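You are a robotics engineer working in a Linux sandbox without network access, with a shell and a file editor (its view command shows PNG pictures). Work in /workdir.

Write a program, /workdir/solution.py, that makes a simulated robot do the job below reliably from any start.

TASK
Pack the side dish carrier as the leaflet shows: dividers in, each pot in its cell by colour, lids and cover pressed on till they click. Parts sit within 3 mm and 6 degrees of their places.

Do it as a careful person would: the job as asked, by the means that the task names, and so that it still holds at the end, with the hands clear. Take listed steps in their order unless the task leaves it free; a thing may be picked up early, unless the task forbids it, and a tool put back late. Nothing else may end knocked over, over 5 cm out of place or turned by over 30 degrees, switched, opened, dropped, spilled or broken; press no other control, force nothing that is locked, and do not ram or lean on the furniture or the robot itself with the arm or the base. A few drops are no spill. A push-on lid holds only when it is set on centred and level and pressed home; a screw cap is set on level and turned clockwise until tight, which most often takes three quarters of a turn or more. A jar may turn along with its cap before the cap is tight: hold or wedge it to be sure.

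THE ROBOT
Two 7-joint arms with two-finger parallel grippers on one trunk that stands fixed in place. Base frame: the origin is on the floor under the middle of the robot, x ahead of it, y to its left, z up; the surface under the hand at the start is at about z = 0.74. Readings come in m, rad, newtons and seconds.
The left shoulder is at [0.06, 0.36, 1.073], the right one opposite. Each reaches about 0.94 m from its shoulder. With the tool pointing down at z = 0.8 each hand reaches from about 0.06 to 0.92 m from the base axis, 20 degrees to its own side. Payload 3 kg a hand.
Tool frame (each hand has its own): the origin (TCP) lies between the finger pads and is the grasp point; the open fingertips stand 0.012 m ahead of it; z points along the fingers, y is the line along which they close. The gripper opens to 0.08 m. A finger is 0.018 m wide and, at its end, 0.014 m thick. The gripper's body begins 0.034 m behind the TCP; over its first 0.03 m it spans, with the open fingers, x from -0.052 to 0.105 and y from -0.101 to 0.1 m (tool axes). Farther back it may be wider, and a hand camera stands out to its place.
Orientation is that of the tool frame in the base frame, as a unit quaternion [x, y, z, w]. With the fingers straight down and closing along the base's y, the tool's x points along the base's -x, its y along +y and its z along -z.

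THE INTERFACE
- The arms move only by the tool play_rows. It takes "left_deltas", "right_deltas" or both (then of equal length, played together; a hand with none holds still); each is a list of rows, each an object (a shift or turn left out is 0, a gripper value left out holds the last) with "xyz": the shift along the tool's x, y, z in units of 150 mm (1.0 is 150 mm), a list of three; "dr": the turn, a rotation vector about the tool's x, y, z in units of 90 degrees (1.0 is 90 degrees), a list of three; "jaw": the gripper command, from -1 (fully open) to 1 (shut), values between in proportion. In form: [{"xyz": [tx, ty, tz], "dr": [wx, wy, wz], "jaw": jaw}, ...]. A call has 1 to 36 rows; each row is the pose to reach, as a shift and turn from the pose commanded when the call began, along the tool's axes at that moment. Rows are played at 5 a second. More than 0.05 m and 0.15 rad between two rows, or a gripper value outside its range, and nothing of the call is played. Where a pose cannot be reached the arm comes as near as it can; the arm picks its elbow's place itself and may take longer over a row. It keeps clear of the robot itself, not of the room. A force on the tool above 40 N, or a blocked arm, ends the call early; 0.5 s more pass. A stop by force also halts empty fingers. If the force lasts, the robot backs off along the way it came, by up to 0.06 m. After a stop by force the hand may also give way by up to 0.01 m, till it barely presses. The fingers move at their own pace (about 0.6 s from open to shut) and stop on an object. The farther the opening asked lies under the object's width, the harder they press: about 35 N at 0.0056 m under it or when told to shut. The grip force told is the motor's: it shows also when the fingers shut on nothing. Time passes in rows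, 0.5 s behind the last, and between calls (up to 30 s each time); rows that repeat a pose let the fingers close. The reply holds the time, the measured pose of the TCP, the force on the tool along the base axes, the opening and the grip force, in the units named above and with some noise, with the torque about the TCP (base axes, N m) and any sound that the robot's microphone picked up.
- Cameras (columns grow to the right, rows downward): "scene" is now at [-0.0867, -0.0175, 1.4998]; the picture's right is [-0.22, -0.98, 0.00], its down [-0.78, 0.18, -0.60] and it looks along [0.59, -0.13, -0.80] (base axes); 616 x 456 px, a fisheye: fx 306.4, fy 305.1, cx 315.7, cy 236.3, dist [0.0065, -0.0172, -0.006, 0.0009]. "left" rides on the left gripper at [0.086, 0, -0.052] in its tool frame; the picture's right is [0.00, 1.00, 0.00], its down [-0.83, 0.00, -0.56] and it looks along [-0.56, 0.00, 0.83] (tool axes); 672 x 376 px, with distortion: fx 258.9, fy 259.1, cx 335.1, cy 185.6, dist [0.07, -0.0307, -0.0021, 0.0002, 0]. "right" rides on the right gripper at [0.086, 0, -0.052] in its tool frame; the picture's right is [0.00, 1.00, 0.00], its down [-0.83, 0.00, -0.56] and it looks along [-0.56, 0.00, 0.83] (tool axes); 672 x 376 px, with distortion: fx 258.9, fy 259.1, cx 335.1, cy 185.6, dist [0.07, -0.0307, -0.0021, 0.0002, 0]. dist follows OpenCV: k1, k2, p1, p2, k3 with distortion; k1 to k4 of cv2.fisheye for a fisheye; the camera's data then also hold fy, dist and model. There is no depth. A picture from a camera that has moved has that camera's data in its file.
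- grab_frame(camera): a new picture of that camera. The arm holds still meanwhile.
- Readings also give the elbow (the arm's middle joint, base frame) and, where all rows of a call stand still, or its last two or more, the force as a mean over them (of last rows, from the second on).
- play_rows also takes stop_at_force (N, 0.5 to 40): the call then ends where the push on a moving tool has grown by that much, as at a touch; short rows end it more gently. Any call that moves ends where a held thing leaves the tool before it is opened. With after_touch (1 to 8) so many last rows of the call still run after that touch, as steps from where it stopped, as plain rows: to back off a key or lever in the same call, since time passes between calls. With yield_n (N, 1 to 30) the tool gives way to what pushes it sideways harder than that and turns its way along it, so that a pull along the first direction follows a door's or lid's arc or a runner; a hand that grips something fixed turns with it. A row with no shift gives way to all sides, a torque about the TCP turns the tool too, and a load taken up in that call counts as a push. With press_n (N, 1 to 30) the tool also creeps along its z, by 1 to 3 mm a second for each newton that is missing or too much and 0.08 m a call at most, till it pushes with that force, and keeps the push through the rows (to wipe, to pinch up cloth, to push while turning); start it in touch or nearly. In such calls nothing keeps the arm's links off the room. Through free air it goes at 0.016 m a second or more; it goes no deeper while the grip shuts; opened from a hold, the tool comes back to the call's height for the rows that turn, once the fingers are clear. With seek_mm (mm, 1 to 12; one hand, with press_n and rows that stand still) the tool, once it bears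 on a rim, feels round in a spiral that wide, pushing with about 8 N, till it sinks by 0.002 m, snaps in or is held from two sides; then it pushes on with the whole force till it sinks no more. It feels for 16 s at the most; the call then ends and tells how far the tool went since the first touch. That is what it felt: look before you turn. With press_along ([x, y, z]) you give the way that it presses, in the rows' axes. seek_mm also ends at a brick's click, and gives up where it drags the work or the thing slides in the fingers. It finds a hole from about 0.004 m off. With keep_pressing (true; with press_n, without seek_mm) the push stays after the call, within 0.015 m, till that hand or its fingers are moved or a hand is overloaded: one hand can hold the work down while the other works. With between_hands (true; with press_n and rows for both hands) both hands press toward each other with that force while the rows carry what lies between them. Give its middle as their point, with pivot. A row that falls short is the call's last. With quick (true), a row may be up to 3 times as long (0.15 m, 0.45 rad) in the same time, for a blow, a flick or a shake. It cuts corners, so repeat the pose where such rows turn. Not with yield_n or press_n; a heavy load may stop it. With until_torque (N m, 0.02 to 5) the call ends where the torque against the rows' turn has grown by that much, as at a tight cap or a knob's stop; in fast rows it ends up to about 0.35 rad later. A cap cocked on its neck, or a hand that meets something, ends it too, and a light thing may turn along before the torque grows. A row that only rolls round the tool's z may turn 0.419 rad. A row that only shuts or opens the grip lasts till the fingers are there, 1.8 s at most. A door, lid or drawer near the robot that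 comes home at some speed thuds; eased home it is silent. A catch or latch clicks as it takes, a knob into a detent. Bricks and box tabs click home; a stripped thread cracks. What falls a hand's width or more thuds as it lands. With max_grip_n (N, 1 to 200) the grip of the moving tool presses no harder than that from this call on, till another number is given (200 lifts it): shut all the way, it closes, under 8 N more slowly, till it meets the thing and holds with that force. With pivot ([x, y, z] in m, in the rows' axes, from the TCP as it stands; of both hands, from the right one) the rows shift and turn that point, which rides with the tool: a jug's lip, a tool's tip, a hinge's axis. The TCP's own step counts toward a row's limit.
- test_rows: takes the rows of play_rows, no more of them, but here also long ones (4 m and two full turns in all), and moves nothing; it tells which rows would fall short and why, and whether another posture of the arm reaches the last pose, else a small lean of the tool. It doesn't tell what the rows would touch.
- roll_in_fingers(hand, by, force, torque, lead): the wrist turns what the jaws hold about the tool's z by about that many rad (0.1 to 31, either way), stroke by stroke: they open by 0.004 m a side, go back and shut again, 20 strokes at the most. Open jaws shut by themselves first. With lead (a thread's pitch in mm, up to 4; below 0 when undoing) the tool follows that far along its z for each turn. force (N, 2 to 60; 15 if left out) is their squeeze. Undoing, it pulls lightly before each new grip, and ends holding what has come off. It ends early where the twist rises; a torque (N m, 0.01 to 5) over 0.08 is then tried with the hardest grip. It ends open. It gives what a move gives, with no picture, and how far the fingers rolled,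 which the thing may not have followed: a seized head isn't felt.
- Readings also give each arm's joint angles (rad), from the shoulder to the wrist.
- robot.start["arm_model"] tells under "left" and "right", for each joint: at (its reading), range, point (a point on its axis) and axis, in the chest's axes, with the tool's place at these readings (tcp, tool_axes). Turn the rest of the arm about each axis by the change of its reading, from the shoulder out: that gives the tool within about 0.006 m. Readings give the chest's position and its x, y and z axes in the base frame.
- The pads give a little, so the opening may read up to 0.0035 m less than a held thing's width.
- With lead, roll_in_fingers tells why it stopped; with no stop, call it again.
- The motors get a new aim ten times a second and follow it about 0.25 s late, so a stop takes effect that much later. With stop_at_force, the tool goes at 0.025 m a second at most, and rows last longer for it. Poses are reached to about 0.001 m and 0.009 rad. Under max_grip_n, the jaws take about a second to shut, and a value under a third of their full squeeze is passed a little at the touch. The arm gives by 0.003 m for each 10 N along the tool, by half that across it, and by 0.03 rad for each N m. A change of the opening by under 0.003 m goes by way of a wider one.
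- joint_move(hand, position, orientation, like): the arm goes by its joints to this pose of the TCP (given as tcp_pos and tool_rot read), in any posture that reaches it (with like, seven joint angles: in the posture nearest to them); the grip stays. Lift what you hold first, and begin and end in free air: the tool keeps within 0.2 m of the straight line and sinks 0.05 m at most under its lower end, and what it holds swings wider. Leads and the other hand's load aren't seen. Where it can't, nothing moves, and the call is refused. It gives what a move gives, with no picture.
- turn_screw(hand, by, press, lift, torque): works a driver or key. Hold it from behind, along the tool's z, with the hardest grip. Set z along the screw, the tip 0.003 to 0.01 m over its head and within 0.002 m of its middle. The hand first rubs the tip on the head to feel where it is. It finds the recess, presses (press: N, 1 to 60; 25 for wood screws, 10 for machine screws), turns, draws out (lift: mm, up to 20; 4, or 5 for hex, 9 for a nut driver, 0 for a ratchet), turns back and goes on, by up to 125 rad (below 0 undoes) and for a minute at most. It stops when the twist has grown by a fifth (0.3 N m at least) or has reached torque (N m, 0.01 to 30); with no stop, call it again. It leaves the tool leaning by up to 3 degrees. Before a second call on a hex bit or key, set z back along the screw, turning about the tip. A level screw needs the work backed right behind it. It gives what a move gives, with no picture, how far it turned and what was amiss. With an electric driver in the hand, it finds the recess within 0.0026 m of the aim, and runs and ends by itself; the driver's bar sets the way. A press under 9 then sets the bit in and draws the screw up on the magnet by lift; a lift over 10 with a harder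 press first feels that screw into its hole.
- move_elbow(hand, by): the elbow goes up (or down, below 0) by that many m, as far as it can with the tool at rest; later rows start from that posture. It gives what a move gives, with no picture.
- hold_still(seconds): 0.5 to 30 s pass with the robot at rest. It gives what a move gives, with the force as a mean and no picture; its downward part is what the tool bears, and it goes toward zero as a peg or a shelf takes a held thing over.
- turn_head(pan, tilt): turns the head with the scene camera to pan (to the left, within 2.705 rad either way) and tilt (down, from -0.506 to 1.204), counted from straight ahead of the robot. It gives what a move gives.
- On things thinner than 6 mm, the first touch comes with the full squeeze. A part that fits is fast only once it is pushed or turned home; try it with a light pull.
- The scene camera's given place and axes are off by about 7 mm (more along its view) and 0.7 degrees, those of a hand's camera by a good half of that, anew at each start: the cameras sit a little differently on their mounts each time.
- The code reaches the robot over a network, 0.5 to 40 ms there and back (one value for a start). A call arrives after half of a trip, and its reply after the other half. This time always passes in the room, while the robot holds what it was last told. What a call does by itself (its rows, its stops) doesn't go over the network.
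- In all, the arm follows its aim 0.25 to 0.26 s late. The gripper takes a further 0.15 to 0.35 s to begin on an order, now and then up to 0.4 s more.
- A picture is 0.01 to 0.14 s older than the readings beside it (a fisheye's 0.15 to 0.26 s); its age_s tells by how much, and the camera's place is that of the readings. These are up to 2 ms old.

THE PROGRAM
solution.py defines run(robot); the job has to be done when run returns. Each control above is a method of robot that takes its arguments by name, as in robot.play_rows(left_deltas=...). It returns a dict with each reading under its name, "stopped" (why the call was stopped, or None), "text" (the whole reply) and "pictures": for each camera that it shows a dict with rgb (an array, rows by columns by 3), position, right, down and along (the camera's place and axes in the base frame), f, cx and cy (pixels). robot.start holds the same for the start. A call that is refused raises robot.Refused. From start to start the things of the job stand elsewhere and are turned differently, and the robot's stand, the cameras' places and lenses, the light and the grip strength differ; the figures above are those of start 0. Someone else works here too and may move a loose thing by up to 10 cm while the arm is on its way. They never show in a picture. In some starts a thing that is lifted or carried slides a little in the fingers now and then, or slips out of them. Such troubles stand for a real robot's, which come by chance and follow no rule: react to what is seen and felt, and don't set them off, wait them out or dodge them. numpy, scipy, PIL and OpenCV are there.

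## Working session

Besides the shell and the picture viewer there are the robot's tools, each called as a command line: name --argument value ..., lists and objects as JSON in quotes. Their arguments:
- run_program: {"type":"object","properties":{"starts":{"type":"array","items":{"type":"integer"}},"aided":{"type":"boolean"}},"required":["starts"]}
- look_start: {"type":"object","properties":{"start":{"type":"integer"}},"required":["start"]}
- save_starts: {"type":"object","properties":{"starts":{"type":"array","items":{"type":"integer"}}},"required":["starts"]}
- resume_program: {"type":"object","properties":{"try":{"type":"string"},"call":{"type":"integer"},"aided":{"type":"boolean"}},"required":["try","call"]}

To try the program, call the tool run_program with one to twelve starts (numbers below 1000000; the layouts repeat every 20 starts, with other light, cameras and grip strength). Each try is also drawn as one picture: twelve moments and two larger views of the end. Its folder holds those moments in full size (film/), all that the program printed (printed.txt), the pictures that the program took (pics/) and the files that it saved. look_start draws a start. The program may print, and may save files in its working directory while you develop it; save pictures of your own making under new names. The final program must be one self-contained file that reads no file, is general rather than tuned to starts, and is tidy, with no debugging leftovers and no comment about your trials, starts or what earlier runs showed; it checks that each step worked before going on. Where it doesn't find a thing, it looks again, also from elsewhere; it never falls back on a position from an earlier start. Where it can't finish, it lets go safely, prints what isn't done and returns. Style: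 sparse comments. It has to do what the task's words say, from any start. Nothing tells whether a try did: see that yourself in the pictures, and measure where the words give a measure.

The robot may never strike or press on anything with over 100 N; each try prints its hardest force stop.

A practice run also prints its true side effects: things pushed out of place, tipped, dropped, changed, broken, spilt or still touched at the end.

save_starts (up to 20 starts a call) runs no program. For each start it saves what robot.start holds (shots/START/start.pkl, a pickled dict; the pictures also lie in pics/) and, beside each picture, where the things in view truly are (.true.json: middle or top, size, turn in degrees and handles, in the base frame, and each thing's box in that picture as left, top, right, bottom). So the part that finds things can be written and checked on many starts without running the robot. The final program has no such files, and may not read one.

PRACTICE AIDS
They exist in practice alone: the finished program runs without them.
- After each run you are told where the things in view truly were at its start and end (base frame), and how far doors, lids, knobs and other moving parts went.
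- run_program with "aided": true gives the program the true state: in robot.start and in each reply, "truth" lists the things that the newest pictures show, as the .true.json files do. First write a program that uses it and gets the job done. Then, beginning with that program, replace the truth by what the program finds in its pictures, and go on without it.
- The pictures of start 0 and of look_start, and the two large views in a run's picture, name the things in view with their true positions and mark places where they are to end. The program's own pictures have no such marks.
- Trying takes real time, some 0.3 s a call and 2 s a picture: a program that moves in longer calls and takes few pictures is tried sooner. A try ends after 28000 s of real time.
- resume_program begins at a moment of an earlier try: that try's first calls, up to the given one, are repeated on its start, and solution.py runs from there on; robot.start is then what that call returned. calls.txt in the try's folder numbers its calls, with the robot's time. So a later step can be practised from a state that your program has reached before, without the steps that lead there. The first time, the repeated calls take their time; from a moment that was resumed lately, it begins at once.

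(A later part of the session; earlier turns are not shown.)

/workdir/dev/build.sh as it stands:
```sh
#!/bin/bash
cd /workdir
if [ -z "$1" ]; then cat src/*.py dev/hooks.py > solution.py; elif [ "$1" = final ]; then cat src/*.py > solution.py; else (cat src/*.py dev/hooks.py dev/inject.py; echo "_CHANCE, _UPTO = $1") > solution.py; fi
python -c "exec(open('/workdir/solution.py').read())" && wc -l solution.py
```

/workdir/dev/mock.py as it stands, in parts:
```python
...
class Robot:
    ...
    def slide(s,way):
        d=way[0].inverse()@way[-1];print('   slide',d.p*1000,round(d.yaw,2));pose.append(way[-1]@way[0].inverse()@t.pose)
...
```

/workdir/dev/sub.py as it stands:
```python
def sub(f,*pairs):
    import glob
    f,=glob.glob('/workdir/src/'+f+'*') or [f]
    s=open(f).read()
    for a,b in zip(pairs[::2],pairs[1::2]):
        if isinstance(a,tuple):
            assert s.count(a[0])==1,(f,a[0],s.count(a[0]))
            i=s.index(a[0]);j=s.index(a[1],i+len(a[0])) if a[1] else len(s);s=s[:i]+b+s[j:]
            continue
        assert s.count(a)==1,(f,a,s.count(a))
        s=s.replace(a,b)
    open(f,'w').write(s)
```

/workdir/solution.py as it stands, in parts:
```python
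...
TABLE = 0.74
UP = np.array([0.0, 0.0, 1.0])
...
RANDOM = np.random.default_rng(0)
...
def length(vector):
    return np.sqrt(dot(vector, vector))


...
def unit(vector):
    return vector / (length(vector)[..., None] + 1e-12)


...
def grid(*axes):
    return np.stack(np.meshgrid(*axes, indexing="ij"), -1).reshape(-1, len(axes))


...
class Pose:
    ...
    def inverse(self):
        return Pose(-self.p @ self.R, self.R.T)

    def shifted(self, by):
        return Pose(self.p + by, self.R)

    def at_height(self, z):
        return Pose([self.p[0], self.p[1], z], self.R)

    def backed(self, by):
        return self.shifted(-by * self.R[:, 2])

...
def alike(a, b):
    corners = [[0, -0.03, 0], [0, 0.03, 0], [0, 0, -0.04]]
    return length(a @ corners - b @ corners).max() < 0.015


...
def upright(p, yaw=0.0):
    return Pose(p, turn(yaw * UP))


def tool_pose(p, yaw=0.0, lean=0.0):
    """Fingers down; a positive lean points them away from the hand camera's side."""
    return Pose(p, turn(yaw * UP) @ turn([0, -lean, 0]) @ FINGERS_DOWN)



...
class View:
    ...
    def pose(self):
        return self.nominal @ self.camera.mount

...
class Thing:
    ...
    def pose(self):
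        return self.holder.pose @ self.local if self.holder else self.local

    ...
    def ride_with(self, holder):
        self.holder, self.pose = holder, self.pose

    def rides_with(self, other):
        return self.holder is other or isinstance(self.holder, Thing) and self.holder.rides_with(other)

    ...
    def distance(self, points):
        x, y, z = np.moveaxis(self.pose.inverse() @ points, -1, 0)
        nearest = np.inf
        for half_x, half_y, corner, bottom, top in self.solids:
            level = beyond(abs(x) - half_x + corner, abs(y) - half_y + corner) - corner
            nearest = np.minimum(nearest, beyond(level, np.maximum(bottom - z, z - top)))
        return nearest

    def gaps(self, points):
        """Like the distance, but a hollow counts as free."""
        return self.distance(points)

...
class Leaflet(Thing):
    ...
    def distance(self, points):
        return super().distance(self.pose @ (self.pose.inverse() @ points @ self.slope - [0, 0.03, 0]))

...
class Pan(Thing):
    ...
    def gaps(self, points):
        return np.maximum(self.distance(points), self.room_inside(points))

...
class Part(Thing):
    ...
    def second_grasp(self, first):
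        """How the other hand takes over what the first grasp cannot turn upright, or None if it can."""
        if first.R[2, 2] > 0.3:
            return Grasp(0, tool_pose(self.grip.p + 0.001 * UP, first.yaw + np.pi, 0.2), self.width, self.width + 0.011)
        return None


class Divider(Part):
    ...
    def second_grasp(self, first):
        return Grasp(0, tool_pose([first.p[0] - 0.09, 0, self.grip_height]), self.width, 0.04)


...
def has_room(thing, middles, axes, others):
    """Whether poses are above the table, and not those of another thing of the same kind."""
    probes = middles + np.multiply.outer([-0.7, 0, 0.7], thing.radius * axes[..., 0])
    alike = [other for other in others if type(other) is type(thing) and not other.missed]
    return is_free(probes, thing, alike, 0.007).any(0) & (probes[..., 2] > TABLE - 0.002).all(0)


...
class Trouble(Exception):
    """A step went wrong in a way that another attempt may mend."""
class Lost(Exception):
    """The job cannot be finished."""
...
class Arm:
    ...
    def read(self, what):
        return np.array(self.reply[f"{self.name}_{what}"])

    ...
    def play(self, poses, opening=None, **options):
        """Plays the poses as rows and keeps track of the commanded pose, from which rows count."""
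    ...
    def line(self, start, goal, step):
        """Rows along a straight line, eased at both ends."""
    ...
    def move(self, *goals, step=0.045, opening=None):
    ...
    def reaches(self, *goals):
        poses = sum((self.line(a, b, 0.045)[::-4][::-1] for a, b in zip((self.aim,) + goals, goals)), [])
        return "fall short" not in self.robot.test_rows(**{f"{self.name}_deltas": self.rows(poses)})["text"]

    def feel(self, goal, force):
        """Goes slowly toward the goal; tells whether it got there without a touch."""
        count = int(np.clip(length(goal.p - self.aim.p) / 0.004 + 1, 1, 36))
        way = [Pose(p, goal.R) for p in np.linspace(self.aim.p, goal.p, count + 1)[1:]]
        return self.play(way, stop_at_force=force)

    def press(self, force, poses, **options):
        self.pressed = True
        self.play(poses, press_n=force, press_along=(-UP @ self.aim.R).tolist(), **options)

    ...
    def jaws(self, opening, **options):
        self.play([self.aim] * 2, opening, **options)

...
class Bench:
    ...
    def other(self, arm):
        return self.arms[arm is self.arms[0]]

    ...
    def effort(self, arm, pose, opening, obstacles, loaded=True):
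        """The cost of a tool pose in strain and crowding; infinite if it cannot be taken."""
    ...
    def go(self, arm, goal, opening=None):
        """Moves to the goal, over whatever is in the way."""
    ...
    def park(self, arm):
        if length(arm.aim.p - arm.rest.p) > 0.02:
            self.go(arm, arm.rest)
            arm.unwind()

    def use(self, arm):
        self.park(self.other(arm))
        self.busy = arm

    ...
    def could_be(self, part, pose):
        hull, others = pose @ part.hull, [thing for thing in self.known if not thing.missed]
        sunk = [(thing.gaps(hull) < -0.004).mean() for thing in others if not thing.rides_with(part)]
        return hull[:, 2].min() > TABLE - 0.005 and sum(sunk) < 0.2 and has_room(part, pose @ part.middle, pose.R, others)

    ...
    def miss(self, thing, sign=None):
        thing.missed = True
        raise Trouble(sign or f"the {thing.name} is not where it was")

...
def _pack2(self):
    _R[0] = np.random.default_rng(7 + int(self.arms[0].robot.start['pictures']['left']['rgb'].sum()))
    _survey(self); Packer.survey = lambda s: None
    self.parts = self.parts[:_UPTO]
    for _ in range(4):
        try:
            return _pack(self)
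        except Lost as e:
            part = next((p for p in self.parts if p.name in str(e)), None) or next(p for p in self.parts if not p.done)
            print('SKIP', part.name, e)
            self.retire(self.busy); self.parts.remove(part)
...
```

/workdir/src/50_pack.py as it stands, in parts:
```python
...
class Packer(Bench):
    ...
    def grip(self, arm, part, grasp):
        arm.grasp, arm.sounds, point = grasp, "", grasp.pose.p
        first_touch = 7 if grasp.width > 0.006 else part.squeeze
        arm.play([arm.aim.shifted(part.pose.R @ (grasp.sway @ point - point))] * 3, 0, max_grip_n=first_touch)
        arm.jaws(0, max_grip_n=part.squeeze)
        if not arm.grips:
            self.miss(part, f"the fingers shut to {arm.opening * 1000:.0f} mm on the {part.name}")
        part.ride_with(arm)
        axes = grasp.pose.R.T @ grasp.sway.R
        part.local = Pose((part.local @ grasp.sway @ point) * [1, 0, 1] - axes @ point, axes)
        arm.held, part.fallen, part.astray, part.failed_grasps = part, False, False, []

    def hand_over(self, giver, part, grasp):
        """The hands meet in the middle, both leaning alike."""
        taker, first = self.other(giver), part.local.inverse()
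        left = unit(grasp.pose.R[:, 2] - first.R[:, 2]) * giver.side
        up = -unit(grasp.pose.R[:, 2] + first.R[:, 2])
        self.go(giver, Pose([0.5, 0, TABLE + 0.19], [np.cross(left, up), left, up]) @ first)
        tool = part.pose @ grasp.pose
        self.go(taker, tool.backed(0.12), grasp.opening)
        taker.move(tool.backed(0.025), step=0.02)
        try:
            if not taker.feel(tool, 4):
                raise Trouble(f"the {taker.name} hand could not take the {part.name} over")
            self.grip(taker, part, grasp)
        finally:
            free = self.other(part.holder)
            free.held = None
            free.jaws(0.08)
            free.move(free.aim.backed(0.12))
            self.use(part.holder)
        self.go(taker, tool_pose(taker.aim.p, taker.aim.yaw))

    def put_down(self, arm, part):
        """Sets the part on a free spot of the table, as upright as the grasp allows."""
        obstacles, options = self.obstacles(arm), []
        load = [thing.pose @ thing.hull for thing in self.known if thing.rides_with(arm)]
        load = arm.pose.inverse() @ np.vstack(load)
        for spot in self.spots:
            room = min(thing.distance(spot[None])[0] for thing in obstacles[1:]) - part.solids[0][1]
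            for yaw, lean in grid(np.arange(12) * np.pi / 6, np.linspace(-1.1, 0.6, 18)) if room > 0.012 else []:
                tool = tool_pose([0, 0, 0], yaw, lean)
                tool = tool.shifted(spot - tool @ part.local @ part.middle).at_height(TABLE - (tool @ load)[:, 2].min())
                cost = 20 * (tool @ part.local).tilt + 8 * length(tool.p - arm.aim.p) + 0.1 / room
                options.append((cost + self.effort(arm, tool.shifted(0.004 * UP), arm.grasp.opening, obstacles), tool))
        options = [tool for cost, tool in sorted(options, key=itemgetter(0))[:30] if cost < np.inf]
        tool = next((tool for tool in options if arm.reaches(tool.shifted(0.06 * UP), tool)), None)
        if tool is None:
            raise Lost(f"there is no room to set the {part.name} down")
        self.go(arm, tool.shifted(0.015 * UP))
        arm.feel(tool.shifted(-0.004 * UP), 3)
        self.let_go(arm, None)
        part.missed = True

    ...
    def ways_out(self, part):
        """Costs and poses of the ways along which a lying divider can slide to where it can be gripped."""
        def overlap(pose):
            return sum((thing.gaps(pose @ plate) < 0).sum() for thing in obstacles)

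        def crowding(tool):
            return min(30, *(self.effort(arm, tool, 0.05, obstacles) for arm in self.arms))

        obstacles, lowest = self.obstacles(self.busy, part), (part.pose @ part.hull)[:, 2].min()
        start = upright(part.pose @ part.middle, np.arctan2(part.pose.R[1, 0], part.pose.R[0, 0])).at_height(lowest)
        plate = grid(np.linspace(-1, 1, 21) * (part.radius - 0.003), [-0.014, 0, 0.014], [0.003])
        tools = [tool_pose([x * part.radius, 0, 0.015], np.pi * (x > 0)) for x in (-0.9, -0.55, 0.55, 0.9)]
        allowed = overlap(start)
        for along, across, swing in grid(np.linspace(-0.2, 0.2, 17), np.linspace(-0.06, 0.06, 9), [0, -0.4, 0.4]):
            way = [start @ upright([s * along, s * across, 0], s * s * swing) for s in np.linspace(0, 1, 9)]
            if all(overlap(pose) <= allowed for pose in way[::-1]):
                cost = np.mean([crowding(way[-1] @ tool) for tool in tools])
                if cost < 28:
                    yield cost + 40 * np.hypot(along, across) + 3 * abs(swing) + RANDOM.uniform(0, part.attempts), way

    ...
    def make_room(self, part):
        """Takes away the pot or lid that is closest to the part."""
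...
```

```bash
cd /workdir/dev && cat > ../src/45_hands.py <<'E'


# ---------------------------------------------------------------- handling parts

class Handler(Bench):
    """Grips parts, sets them down, and gets fallen ones back into a state in which they can be packed."""

    def grip(self, arm, part, grasp):
        arm.grasp, arm.sounds, point = grasp, "", grasp.pose.p
        first_touch = 7 if grasp.width > 0.006 else part.squeeze
        arm.play([arm.aim.shifted(part.pose.R @ (grasp.sway @ point - point))] * 3, 0, max_grip_n=first_touch)
        arm.jaws(0, max_grip_n=part.squeeze)
        if not arm.grips:
            self.miss(part, f"the fingers shut to {arm.opening * 1000:.0f} mm on the {part.name}")
        part.ride_with(arm)
        axes = grasp.pose.R.T @ grasp.sway.R
        part.local = Pose((part.local @ grasp.sway @ point) * [1, 0, 1] - axes @ point, axes)
        arm.held, part.fallen, part.astray, part.failed_grasps = part, False, False, []

    def let_go(self, arm, holder):
        part, arm.held = arm.held, None
        part.ride_with(holder)
        arm.jaws(part.release if holder else arm.grasp.opening)
        arm.move(arm.aim.shifted(0.03 * UP), step=0.02)

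    def put_down(self, arm, part):
        """Sets the part on a free spot of the table, as upright as the grasp allows."""
        obstacles, options = self.obstacles(arm), []
        load = [thing.pose @ thing.hull for thing in self.known if thing.rides_with(arm)]
        load = arm.pose.inverse() @ np.vstack(load)
        for spot in self.spots:
            room = min(thing.distance(spot[None])[0] for thing in obstacles[1:]) - part.solids[0][1]
            for yaw, lean in grid(np.arange(12) * np.pi / 6, np.linspace(-1.1, 0.6, 18)) if room > 0.012 else []:
                tool = tool_pose([0, 0, 0], yaw, lean)
                tool = tool.shifted(spot - tool @ part.local @ part.middle).at_height(TABLE - (tool @ load)[:, 2].min())
                cost = 20 * (tool @ part.local).tilt + 8 * length(tool.p - arm.aim.p) + 0.1 / room
                options.append((cost + self.effort(arm, tool.shifted(0.004 * UP), arm.grasp.opening, obstacles), tool))
        options = [tool for cost, tool in sorted(options, key=itemgetter(0))[:30] if cost < np.inf]
        tool = next((tool for tool in options if arm.reaches(tool.shifted(0.06 * UP), tool)), None)
        if tool is None:
            raise Lost(f"there is no room to set the {part.name} down")
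        self.go(arm, tool.shifted(0.015 * UP))
        arm.feel(tool.shifted(-0.004 * UP), 3)
        part.missed = True
        self.let_go(arm, None)

    def hand_over(self, giver, part, grasp):
        """The hands meet in the middle, both leaning alike."""
        taker, first = self.other(giver), part.local.inverse()
        left = unit(grasp.pose.R[:, 2] - first.R[:, 2]) * giver.side
        up = -unit(grasp.pose.R[:, 2] + first.R[:, 2])
        self.go(giver, Pose([0.5, 0, TABLE + 0.19], [np.cross(left, up), left, up]) @ first)
        tool = part.pose @ grasp.pose
        self.go(taker, tool.backed(0.12), grasp.opening)
        taker.move(tool.backed(0.025), step=0.02)
        try:
            if not taker.feel(tool, 4):
                raise Trouble(f"the {taker.name} hand could not take the {part.name} over")
            self.grip(taker, part, grasp)
        finally:
            self.busy, free = part.holder, self.other(part.holder)
            free.held = None
            free.jaws(0.08)
            free.move(free.aim.backed(0.12))
            self.park(free)
        self.go(taker, tool_pose(taker.aim.p, taker.aim.yaw))

    def turn_upright(self, part):
        grasp = part.second_grasp(self.busy.grasp.pose)
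        if grasp:
            self.hand_over(self.busy, part, grasp)
        if part.stands_alone:
            self.put_down(self.busy, part)

    def ways_out(self, part):
        """Costs and poses of the ways along which a lying divider can slide to where it can be gripped."""
        def overlap(pose):
            return sum((thing.gaps(pose @ plate) < 0).sum() for thing in obstacles)

        def crowding(tool):
            return min(30, *(self.effort(arm, tool, 0.05, obstacles) for arm in self.arms))

        obstacles, lowest = self.obstacles(self.busy, part), (part.pose @ part.hull)[:, 2].min()
        start = upright(part.pose @ part.middle, np.arctan2(part.pose.R[1, 0], part.pose.R[0, 0])).at_height(lowest)
        plate = grid(np.linspace(-1, 1, 21) * (part.radius - 0.003), [-0.014, 0, 0.014], [0.003])
        tools = [tool_pose([x * part.radius, 0, 0.015], np.pi * (x > 0)) for x in (-0.9, -0.55, 0.55, 0.9)]
        allowed = overlap(start)
        for along, across, swing in grid(np.linspace(-0.2, 0.2, 17), np.linspace(-0.06, 0.06, 9), [0, -0.4, 0.4]):
            way = [start @ upright([s * along, s * across, 0], s * s * swing) for s in np.linspace(0, 1, 9)]
            if all(overlap(pose) <= allowed for pose in way[::-1]):
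                cost = np.mean([crowding(way[-1] @ tool) for tool in tools])
                if cost < 28:
                    yield cost + 40 * np.hypot(along, across) + 3 * abs(swing) + RANDOM.uniform(0, part.attempts), way

    def drag(self, part):
        """Slides a lying divider out under the fingertips; tells whether there was a way."""
        height = (part.pose @ part.middle)[2] + 0.016
        for _, way in sorted(self.ways_out(part), key=itemgetter(0)):
            options = []
            for arm, yaw, lean in product(self.arms, (-np.pi / 2, np.pi / 2), (0, 0.35)):
                tools = [tool_pose(pose.p, pose.yaw + yaw, lean).at_height(height + 0.01 * lean) for pose in way]
                cost = sum(self.effort(arm, tool, 0.04, self.obstacles(arm, part)) for tool in tools)
                options.append((cost + 50 * lean, arm, tools))
            cost, arm, tools = min(options, key=itemgetter(0))
            if cost < np.inf:
                self.use(arm)
                self.go(arm, tools[0].shifted(0.025 * UP), 0.04)
                part.missed = True
                arm.slide(tools)
                return True
        return False
E
python - <<'E'
from sub import sub
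sub('00','from operator','from itertools import product\nfrom operator')
sub('20','clicks, needs_watching = False, False','clicks, needs_watching, stands_alone = False, False, True',
'''    seat_slack, needs_watching = [0, 0.005, 0.002, 0, 0.02, 0.04], True
''','''    seat_slack, needs_watching, stands_alone = [0, 0.005, 0.002, 0, 0.02, 0.04], True, False
''','self.found, self.missed, self.fallen = False, True, False','self.found, self.missed, self.fallen, self.astray = False, True, False, False',
'''        self.seat, self.attempts, self.failed_grasps = seat, 0, []
        self.astray, self.clicked, self.done = False, False, False
''','''        self.seat, self.attempts, self.failed_grasps = seat, 0, []
        self.clicked, self.done = False, False
''')
sub('30','''    def bearing(self''','''    @property
    def winding(self):
        return length(self.read("joint angles")[:3])

    def bearing(self''','if length(self.read("joint angles")[:3]) > 1.4:','if self.winding > 1.4:',
'''        self.press(12, [pose for start, end in zip(way, way[1:]) for pose in self.line(start, end, 0.03)])
''','''        self.press(12, way + way[-1:], stop_at_force=12)
''')
sub('40','self.busy, self.setbacks = self.arms[0], 0\n','self.busy, self.setbacks = self.arms[0], 0\n        self.spots = []  # places where something can be set down\n')
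sub('50','class Packer(Bench)','class Packer(Handler)','        self.spots = []\n','',
('    def grip(self','    def make_room'),'',
('    def let_go(self','    def inspect'),'',
('''        """Takes away the pot or lid that''','        gaps = '),'''        """Drags a fallen divider out, or else takes away the pot or lid that is closest to the part."""
        if part.fallen and part in self.dividers and self.drag(part):
            self.pan.missed = True
            return
''',
('                if not (part in self.dividers and part.fallen','        if self.busy.grasp.makeshift'),'                return self.make_room(part)\n',
'if part and part not in self.dividers and not','if part and part.stands_alone and not',
'elif part not in self.dividers and not all','elif part.stands_alone and not all',
'if part.found and part not in self.dividers]','if part.found and part.stands_alone]',
'if self.setbacks > (5 if part else 2):','if arm.winding > 3 or self.setbacks > 2 and not part:',
('        if all(divider.found for','        self.spots = '),'''        if all(divider.found for divider in self.dividers):
            self.locate_rack()
''',
'''    def seat(self''','''    def locate_rack(self):
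        """The rack lies under the dividers; of the short ones, that on the pan's side is taken first."""
        long, first, second = self.dividers
        first.pose, second.pose = sorted((first.pose, second.pose), key=lambda pose: length(pose.p - self.pan.pose.p))
        self.rack.pose = Pose((long.pose.p + first.pose.p + second.pose.p) / 3, long.pose.R).at_height(TABLE)

    def seat(self''')
sub('40',('    def could_be','    def track'),'''    def could_be(self, part, pose):
        hull, others = pose @ part.hull, [thing for thing in self.known if not thing.missed]
        sunk = sum((thing.gaps(hull) < -0.004).mean() for thing in others if not thing.rides_with(part))
        return hull[:, 2].min() > TABLE - 0.005 and sunk < 0.2 and has_room(part, pose @ part.middle, pose.R, others)

''')
E
awk 'length>120 {print FILENAME": "FNR}' ../src/*.py; python mock.py 019s8:15:long_divider 014s2:116:Lblack | cut -c1-90; sed -n '/def watch/,$p' ../src/50_pack.py | sed -n '/def find/,$p'; ./build.sh "{'Cover': 1.0, 'Lid': 0.25, 'Pot': 0.25, 'Divider': 0.0}, 16; _LATE = 0.65"; sed -i "s/default_rng(7 + int(/default_rng(int(/" ../solution.py
```

```text
019s8:15:long_divider
   slide [  0. -25.   0.] -0.0
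  right cost 0.0 makeshift False 0 open 0.000 done False 1s
  left cost 0.0 makeshift False [ 6.5  0.  32. ] open 0.040 done False 0s
  left cost 0.0 makeshift False [ 6.5  0.  32. ] open 0.040 done True 0s
014s2:116:Lblack
  left cost 0.0 makeshift False [ 0.   0.  24.5] open 0.027 done False 5s
   released at tilt 0.0
  left cost 0.0 makeshift False [ 0.   0.  23.5] open 0.045 done True 0s
    def find(self, thing):
        super().find(thing)
        inside = thing.fallen and self.pan.room_inside(thing.pose @ thing.middle) > 0
        thing.astray = thing.fallen
        if thing.fallen and thing.pose.tilt * thing.radius < 0.003:
            pose, thing.fallen = thing.levelled(thing.pose), False
            seat_height = self.seat(thing).p[2]
            thing.pose = pose.at_height(seat_height) if inside and abs(pose.p[2] - seat_height) < 0.004 else pose
        thing.ride_with(self.pan if inside else None)

    def recover(self, arm):
        """Frees the hand from whatever it met, and sets down what is better gripped anew."""
        part = arm.held
        if part:
            part.clicked |= part.clicks and "snap" in arm.sounds
            for other in self.pots + self.lids:
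                other.done &= other.holder is not self.pan or self.cover.clicked
        if part and not arm.grips:
            part.missed = True
            return self.let_go(arm, None)
        if not part and arm.grasp and arm.opening < arm.grasp.opening - 0.004:
            arm.jaws(arm.grasp.opening)
        arm.play(arm.line(arm.aim, arm.aim.shifted(0.03 * UP), 0.02))
        if arm.winding > 3 or self.setbacks > 2 and not part:
            self.park(arm)
        if part and part.stands_alone and not self.pan.missed:
            self.put_down(arm, part)

    def bring(self, part):
        """Takes the part a step closer to its seat; all the way if nothing is amiss."""
        if part.holder in self.arms:
            self.use(part.holder)
            if part.needs_watching:
                self.post_watcher(self.busy, part)
        elif self.is_seated(part, 0.002) and self.inspect(self.busy, part):
            return
        else:
            try:
                self.pick(part)
            except HemmedIn:
                return self.make_room(part)
        if self.busy.grasp.makeshift:
            self.turn_upright(part)
        elif part.stands_alone and not all(other.done for other in self.parts[:self.parts.index(part)]):
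            self.put_down(self.busy, part)
        elif not self.pan.missed:
            self.place(self.busy, part)
            self.inspect(self.busy, part)

    def pack(self):
        self.survey()
        part = self.parts[0]
        while not all(part.done for part in self.parts):
            try:
                if self.setbacks:
                    self.recover(self.busy)
                for thing in [self.pan] + self.parts:
                    if thing.missed and thing.holder not in self.arms:
                        self.find(thing)
                part = min(self.parts, key=lambda part: (part.holder not in self.arms, part.done, not part.astray))
                self.bring(part)
                self.setbacks = 0
            except Trouble as trouble:
                print(f"Trying again: {trouble}.")
                self.setbacks += 1
            part.attempts += not part.done
            if max(part.attempts, self.setbacks) > 16:
                raise Lost(f"the {part.name} would not go into its place")

    def retire(self, arm):
        """Sets down what the hand still holds, if need be where it is, and takes the hand out of the way."""
        if arm.held:
            with suppress(Trouble, Lost):
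                self.put_down(arm, arm.held)
        with suppress(Trouble):
            if arm.held:
                arm.feel(arm.aim.at_height(TABLE), 3)
                self.let_go(arm, None)
        with suppress(Trouble):
            self.park(arm)


def run(robot):
    packer = Packer(robot)
    try:
        packer.pack()
    except (Lost, Trouble) as reason:
        print(f"Giving up: {reason}.")
    for arm in (packer.busy, packer.other(packer.busy)):
        packer.retire(arm)
    left = ", ".join(part.name for part in packer.parts if not part.done)
    print(f"Not in place: {left}." if left else "The carrier is packed.")
1740 solution.py
```

```bash
cd /workdir; ls; ls dev src; wc -l src/*.py solution.py; tail -50 solution.py; cat dev/build.sh
```

```text
dev
pics
runs
shots
solution.py
src
start0
trace.txt
dev:
a1.py
a2.py
ba.py
build.sh
dz.py
e1.py
e10.py
e11.py
e12.py
e13.py
e14.py
e15.py
e16.py
e17.py
e18.py
e2.py
e3.py
e4.py
e5.py
e6.py
e7.py
e8.py
e9.py
ev.sh
fallback_012.py
fallback_016.py
hooks.py
inject.py
judge.py
lib0.py
lib1.py
lm.py
m.png
m2.png
m3.png
mock.py
mont.py
mounts.pkl
off.py
q.pkl
q2.pkl
shape.py
shape2.py
src_017
sub.py
sv.py
t1.py
t10.py
t11.py
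t12.py
t13.py
t14.py
t15.py
t16.py
t17.py
t18.py
t19.py
t2.py
t20.py
t21.py
t22.py
t23.py
t24.py
t25.py
t3.py
t4.py
t5.py
t6.py
t7.py
t8.py
t9.py
tab.py
tr.sh

src:
00_head.py
10_view.py
20_things.py
25_fit.py
30_arm.py
40_bench.py
45_hands.py
50_pack.py
   110 src/00_head.py
    98 src/10_view.py
   428 src/20_things.py
   169 src/25_fit.py
   174 src/30_arm.py
   186 src/40_bench.py
   111 src/45_hands.py
   317 src/50_pack.py
  1740 solution.py
  3333 total
    r = _reaches(self, *g)
    if not r: trace('  no reach', g[-1].p, g[-1].R[:, 2])
    return r
Arm.reaches = _reaches2
_run = run
def run(robot):
    try:
        _run(_Spy(robot))
    finally:
        _pk.dump(_LOG, open('log.pkl', 'wb'))
        _pk.dump(robot.start, open('start.pkl', 'wb'))
_unw = Arm.unwind
def _unw2(self):
    q = self.read('joint angles'); _unw(self)
    if length(q[:3]) > 1.4: trace('PLAN UNWIND', self.name, q, self.read('joint angles'), self.reply['stopped'], _mm(self.pose.p - self.aim.p))
Arm.unwind = _unw2

# ---- fault injection
_R = [None]; _ARMED = [False]; _HIT = set()
_place, _play3, _pack, _survey = Packer.place, Arm.play, Packer.pack, Packer.survey
def _place2(self, arm, part):
    _ARMED[0] = part not in _HIT and _R[0].random() < _CHANCE.get(type(part).__name__, 0)
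    _HIT.add(part)
    return _place(self, arm, part)
def _play4(self, poses, opening=None, **o):
    if _ARMED[0] and self.held:
        _ARMED[0] = False
        k = int(_R[0].integers(int((len(poses) - 3) * _LATE), max(1, len(poses) - 3))); poses = poses[:k + 4]
        rows = self.rows(poses); rows[k]['jaw'] = float(1 - (self.held.width + 0.007) / 0.04)
        self.rows = lambda p: rows
        trace('INJECT', self.held.name, 'row', k, poses[k].p)
        _play3(self, poses); del self.rows
        self.jaws(0)
        return False
    return _play3(self, poses, opening, **o)
def _pack2(self):
    _R[0] = np.random.default_rng(int(self.arms[0].robot.start['pictures']['left']['rgb'].sum()))
    _survey(self); Packer.survey = lambda s: None
    self.parts = self.parts[:_UPTO]
    for _ in range(4):
        try:
            return _pack(self)
        except Lost as e:
            part = next((p for p in self.parts if p.name in str(e)), None) or next(p for p in self.parts if not p.done)
            print('SKIP', part.name, e)
            self.retire(self.busy); self.parts.remove(part)
Packer.place, Arm.play, Packer.pack = _place2, _play4, _pack2
SEARCH_SPOTS = SEARCH_SPOTS[:2]
_LATE = 0
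_CHANCE, _UPTO = {'Cover': 1.0, 'Lid': 0.25, 'Pot': 0.25, 'Divider': 0.0}, 16; _LATE = 0.65
#!/bin/bash
cd /workdir
if [ -z "$1" ]; then cat src/*.py dev/hooks.py > solution.py; elif [ "$1" = final ]; then cat src/*.py > solution.py; else (cat src/*.py dev/hooks.py dev/inject.py; echo "_CHANCE, _UPTO = $1") > solution.py; fi
python -c "exec(open('/workdir/solution.py').read())" && wc -l solution.py
```

```bash
cd /workdir; cat src/50_pack.py
```

```text
# ---------------------------------------------------------------- packing

CELLS = {"red": (-1, 1), "green": (0, 1), "yellow": (1, 1), "black": (-1, -1), "white": (0, -1), "blue": (1, -1)}


class Packer(Handler):
    def __init__(self, robot):
        floor, pitch = Pan.floor, Pan.pitch
        self.pan, self.leaflet = Pan("pan"), Leaflet("leaflet")
        above, below = np.linspace(0.022, 0.03, 3), np.linspace(0.004, 0.012, 3)
        self.dividers = [Divider("long divider", upright([0, 0, floor]), 0.0995, ([-pitch / 2, pitch / 2], [0], above))]
        self.dividers += [Divider(f"{side} short divider", upright([x, 0, floor], np.pi / 2), 0.0655, ([0], [0], below))
                          for side, x in (("left", -pitch / 2), ("right", pitch / 2))]
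        self.pots = [Pot(colour, upright([x * pitch, y * pitch / 2, floor])) for colour, (x, y) in CELLS.items()]
        self.lids = [Lid(pot) for pot in self.pots]
        self.cover = Cover("cover", upright([0, 0, 0.016]))
        self.parts = self.dividers + self.pots + self.lids + [self.cover]
        super().__init__(robot, [self.pan, self.leaflet] + self.parts)

    def survey(self):
        """Finds everything, and learns from the pan and the lids how the hand cameras are mounted."""
        pan, wide, close = self.pan, [], []
        for x, y in SEARCH_SPOTS:
            self.use(self.arms[int(y > 0)])
            wide = [self.look(self.busy, [x, y, TABLE], 0.42, 0, -0.45)]
            self.detect(self.cover, wide, slack=[0, 0, 0.01, 0, 0, 0])
            if self.detect(pan, wide, slack=[0, 0, 0.01, 0, 0, 0]):
                break
        else:
            raise Lost("the pan is nowhere to be seen")
        for arm in self.arms:
            self.use(arm)
            for yaw, lean in ((1.0, -0.15), (-0.3, -0.35), (-1.9, -0.1)):
                close.append(self.look(arm, pan.pose.p, 0.27, arm.side * yaw, lean))
            close.insert(0, self.look(arm, pan.pose.p + [0.17, 0, 0], 0.28, -arm.side * 0.3, -0.15))
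            for yaw, lean in ((0, -0.25), (1.3, 0.1)):
                wide.append(self.look(arm, pan.pose.p + [0.02, arm.side * 0.27, 0], 0.38, arm.side * yaw, lean))
        mounts = {arm.camera: MOUNT_SLACK for arm in self.arms}
        fit(wide + close, {pan: pan.level_slack, **mounts}, [], (20, 14, 10, 6, 4, 2.5))
        marks = [pan] + [lid for lid in self.lids if self.detect(lid, wide + close)]
        fit(wide + close, {**{mark: mark.level_slack for mark in marks}, **mounts}, self.known)
        for thing in sorted(self.pots, key=lambda pot: pot.colour in ("black", "white")) + [self.cover]:
            self.detect(thing, wide + close)
        for thing in (self.dividers[0], self.leaflet):
            self.detect(thing, close + wide)
        for thing in self.dividers[1:]:
            self.detect(thing, close + wide, self.dividers[0].pose.p, 0.08)
        if all(divider.found for divider in self.dividers):
            self.locate_rack()
        self.spots = [part.pose.p for part in self.parts if part.found and part.stands_alone]

    def locate_rack(self):
        """The rack lies under the dividers; of the short ones, that on the pan's side is taken first."""
        long, first, second = self.dividers
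        first.pose, second.pose = sorted((first.pose, second.pose), key=lambda pose: length(pose.p - self.pan.pose.p))
        self.rack.pose = Pose((long.pose.p + first.pose.p + second.pose.p) / 3, long.pose.R).at_height(TABLE)

    def seat(self, part):
        """Where the part belongs, with the pan read as the leaflet shows it: from the robot's side."""
        pan = self.pan.pose
        return pan @ spin(np.pi * (pan.R[0, 1] < 0)) @ part.seat

    def best_spin(self, arm, part, pose, spins, grasp, opening, near=None):
        """The cheapest of the turns that leave the part looking the same."""
        obstacles, options = self.obstacles(arm, part), []
        for yaw in spins:
            tool = pose @ spin(yaw) @ grasp
            cost = arm.strain(tool.shifted(0.08 * UP)) + self.effort(arm, tool, opening, obstacles, False)
            options.append((cost + (0 if near is None else 0.2 * abs(arm.unwrapped_yaw(tool) - near)), yaw))
        return min(options)

    def best_seat_spin(self, arm, part, grasp, tool):
        target = self.seat(part).shifted(0.004 * UP)
        return self.best_spin(arm, part, target, part.seat_spins, grasp, part.release, arm.unwrapped_yaw(tool))

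    def plan(self, part):
        """Chooses the arm, the grasp and the part's turn."""
        plans, bound = [], np.inf
        grasps = [*part.grasps(), *(part.makeshift_grasps() if part.fallen else ())]
        for grasp in sorted(grasps, key=lambda grasp: grasp.cost):
            for arm in self.arms:
                cost = grasp.cost + 1.5 * (arm is not self.busy) + self.whim()
                if cost > bound:
                    continue
                pick_cost, yaw = self.best_spin(arm, part, part.pose, part.pick_spins, grasp.pose, grasp.opening)
                cost, tool = cost + pick_cost, part.pose @ spin(yaw) @ grasp.pose
                if cost < bound and not grasp.makeshift:
                    cost += self.best_seat_spin(arm, part, Pose(grasp.pose.p, grasp.sway.R.T @ grasp.pose.R), tool)[0]
                if cost < bound and not any(alike(tool, failed) for failed in part.failed_grasps):
                    plans.append((cost, arm, grasp, yaw, tool))
                    bound = min(bound, cost + 8 * part.fallen)
        for _, arm, grasp, yaw, tool in sorted(plans, key=itemgetter(0))[:40]:
            self.use(arm)
            if not part.fallen or arm.reaches(tool.shifted(0.08 * UP), tool):
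                return arm, grasp, yaw
        raise HemmedIn(f"no hand can take the {part.name} to its place")

    def post_watcher(self, arm, part):
        """Brings the free hand to where its camera sees the part and the pan from the side."""
        watcher, target = self.other(arm), self.seat(part)
        lanes = [Lane(arm.shoulder, pose.p, 0.13) for pose in (target, part.pose)]
        across = abs(target.R[1, 0]) > 0.7
        yaw = -watcher.side * (0.7 if across else 1.3)
        self.go(watcher, self.vantage(watcher, target.p + 0.03 * UP, 0.35, yaw, 0.33, lanes), 0.08)

    def aim_at(self, part):
        """Plans the grasp and measures the part from close by; plans anew if it has moved."""
        for _ in range(4):
            arm, grasp, yaw = self.plan(part)
            expected = part.pose = part.pose @ spin(yaw)
            if part.fallen:
                return arm, grasp
            yaw = expected.yaw - 0.7 * np.sign(expected.yaw) * (part in self.dividers)
            view = self.look(arm, expected @ (0.6 * part.grip.p), 0.17 + part.radius, yaw, -0.2 * bool(part.symmetry))
            self.track(part, [view], 0.0012 * bool(part.symmetry), part.holder and part.seat_slack)
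            self.notice_changes(view)
            if part.offset_from(expected) < 0.01:
                part.pose = part.turned_like(expected)
                return arm, grasp
            print(f"The {part.name} has moved.")
        raise Trouble(f"the {part.name} keeps moving")

    def pick(self, part):
        arm, grasp = self.aim_at(part)
        tool = part.pose @ grasp.pose
        self.go(arm, tool.backed(0.03 + 0.02 * grasp.makeshift), grasp.opening)
        if part.fallen:
            self.pan.missed = True
            part.failed_grasps.append(tool)
        elif part.needs_watching:
            self.post_watcher(arm, part)
        arm.feel(tool.backed(-0.004 * grasp.makeshift), 4)
        if (tool.inverse() @ arm.pose.p)[2] < -0.003:
            self.miss(part, f"the hand met something on its way down to the {part.name}")
        if not part.fallen and self.seems_gone(part, [arm.look()], 0.35):
            self.miss(part, f"the {part.name} is not between the fingers")
        self.grip(arm, part, grasp)
        arm.move(arm.aim.shifted(0.015 * (part.pose.R[:, 2] if part.pose.tilt < 0.3 else UP)), step=0.008)

    def make_room(self, part):
        """Drags a fallen divider out, or else takes away the pot or lid that is closest to the part."""
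        if part.fallen and part in self.dividers and self.drag(part):
            self.pan.missed = True
            return
        gaps = {other: other.distance(part.pose @ part.hull).min() for other in self.pots + self.lids
                if other is not part and other.holder not in self.lids}
        nearest = min(gaps, key=gaps.get)
        if gaps[nearest] > 0.04:
            raise Lost(f"no hand can get at the {part.name}")
        nearest.done, part.failed_grasps = False, []
        self.pick(nearest)
        self.put_down(self.busy, nearest)

    def watch(self, arm, part):
        views = [arm.look()]
        if part.needs_watching:
            views.append(self.other(arm).look())
            views[1].hide_hand(arm.pose, arm.opening)
        return views

    def check_grip(self, part, views):
        """Measures how the part sits in the fingers; tells whether the pictures leave no doubt."""
        before = support(views, part, [], 0.3, 0.001)
        score, pose = measure(views, part, [], part.grip_slack, 2, 0.3)
        if score > max(0.48, before + 0.15) and part.offset_from(pose) > 0.0015:
            print(f"The {part.name} sits {part.offset_from(pose) * 1000:.0f} mm off in the fingers.")
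            part.pose = pose
            if part.clicks and self.setbacks < 2:
                raise Trouble(f"the {part.name} needs a new grip")
            return False
        return before > 0.5

    def place(self, arm, part):
        def tool(height):
            return (self.seat(part) @ spin(yaw)).shifted(height * UP) @ part.local.inverse()

        yaw = self.best_seat_spin(arm, part, arm.grasp.pose, arm.aim)[1]
        for height in (0.008, 0.05):
            self.go(arm, tool(part.depth + height))
            views = self.watch(arm, part)
            if self.seems_gone(self.pan, views, 0.3):
                self.miss(self.pan)
            if self.check_grip(part, views) or not part.needs_watching:
                break
        arm.move(tool(part.depth), step=0.015)
        arm.sounds = ""
        goal = tool(0)
        arm.feel(goal.shifted(-0.005 * UP), 4)
        if part.clicks and not part.clicked:
            self.press_till_click(arm, part)
        elif arm.pose.p[2] > goal.p[2] + 0.002 and part in self.dividers:
            arm.press(10, [arm.aim] * 10, **({"yield_n": 3} if part.attempts % 3 < 2 else {"seek_mm": 4}))
        if arm.pose.p[2] > goal.p[2] + 0.006 and not part.clicked:
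            raise Trouble(f"the {part.name} stopped {(arm.pose.p[2] - goal.p[2]) * 1000:.0f} mm over its seat")
        self.let_go(arm, self.pan)
        part.pose = self.seat(part)
        if part in self.lids:
            part.pot.holder, part.pot.local = part, part.on_pot.inverse()

    def press_till_click(self, arm, part):
        for force, rows, options in ((15, 5, {}), (28, 8, {}), (28, 8, {"seek_mm": 4})):
            arm.press(force, [arm.aim] * rows, **options)
            if "snap" in arm.sounds:
                break
        part.clicked = "snap" in arm.sounds
        if not part.clicked:
            raise Trouble(f"the {part.name} did not click")

    def inspect(self, arm, part):
        """Looks into the pan and marks whether the part, or after the last lid each lid, sits in its place."""
        middle = (self.pan.pose.p + self.seat(part) @ part.grip.p) / 2
        yaw = arm.pose.yaw + RANDOM.uniform(-1, 1) * bool(part.attempts and not part.needs_watching)
        self.go(arm, self.vantage(arm, middle, 0.26, yaw, -0.4), 0.08)
        views = self.watch(arm, part)
        if part is not self.cover:
            self.track(self.pan, views)
        for seated in self.lids if part is self.lids[-1] else [part]:
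            self.track(seated, views, slack=seated.seat_slack)
            seated.done = self.is_seated(seated)
        return part.done

    def is_seated(self, part, margin=0.0):
        return part.clicked == part.clicks and part.offset_from(self.seat(part)) < part.tolerance + margin

    def find(self, thing):
        super().find(thing)
        inside = thing.fallen and self.pan.room_inside(thing.pose @ thing.middle) > 0
        thing.astray = thing.fallen
        if thing.fallen and thing.pose.tilt * thing.radius < 0.003:
            pose, thing.fallen = thing.levelled(thing.pose), False
            seat_height = self.seat(thing).p[2]
            thing.pose = pose.at_height(seat_height) if inside and abs(pose.p[2] - seat_height) < 0.004 else pose
        thing.ride_with(self.pan if inside else None)

    def recover(self, arm):
        """Frees the hand from whatever it met, and sets down what is better gripped anew."""
        part = arm.held
        if part:
            part.clicked |= part.clicks and "snap" in arm.sounds
            for other in self.pots + self.lids:
                other.done &= other.holder is not self.pan or self.cover.clicked
        if part and not arm.grips:
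            part.missed = True
            return self.let_go(arm, None)
        if not part and arm.grasp and arm.opening < arm.grasp.opening - 0.004:
            arm.jaws(arm.grasp.opening)
        arm.play(arm.line(arm.aim, arm.aim.shifted(0.03 * UP), 0.02))
        if arm.winding > 3 or self.setbacks > 2 and not part:
            self.park(arm)
        if part and part.stands_alone and not self.pan.missed:
            self.put_down(arm, part)

    def bring(self, part):
        """Takes the part a step closer to its seat; all the way if nothing is amiss."""
        if part.holder in self.arms:
            self.use(part.holder)
            if part.needs_watching:
                self.post_watcher(self.busy, part)
        elif self.is_seated(part, 0.002) and self.inspect(self.busy, part):
            return
        else:
            try:
                self.pick(part)
            except HemmedIn:
                return self.make_room(part)
        if self.busy.grasp.makeshift:
            self.turn_upright(part)
        elif part.stands_alone and not all(other.done for other in self.parts[:self.parts.index(part)]):
            self.put_down(self.busy, part)
        elif not self.pan.missed:
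            self.place(self.busy, part)
            self.inspect(self.busy, part)

    def pack(self):
        self.survey()
        part = self.parts[0]
        while not all(part.done for part in self.parts):
            try:
                if self.setbacks:
                    self.recover(self.busy)
                for thing in [self.pan] + self.parts:
                    if thing.missed and thing.holder not in self.arms:
                        self.find(thing)
                part = min(self.parts, key=lambda part: (part.holder not in self.arms, part.done, not part.astray))
                self.bring(part)
                self.setbacks = 0
            except Trouble as trouble:
                print(f"Trying again: {trouble}.")
                self.setbacks += 1
            part.attempts += not part.done
            if max(part.attempts, self.setbacks) > 16:
                raise Lost(f"the {part.name} would not go into its place")

    def retire(self, arm):
        """Sets down what the hand still holds, if need be where it is, and takes the hand out of the way."""
        if arm.held:
            with suppress(Trouble, Lost):
                self.put_down(arm, arm.held)
        with suppress(Trouble):
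            if arm.held:
                arm.feel(arm.aim.at_height(TABLE), 3)
                self.let_go(arm, None)
        with suppress(Trouble):
            self.park(arm)


def run(robot):
    packer = Packer(robot)
    try:
        packer.pack()
    except (Lost, Trouble) as reason:
        print(f"Giving up: {reason}.")
    for arm in (packer.busy, packer.other(packer.busy)):
        packer.retire(arm)
    left = ", ".join(part.name for part in packer.parts if not part.done)
    print(f"Not in place: {left}." if left else "The carrier is packed.")
```

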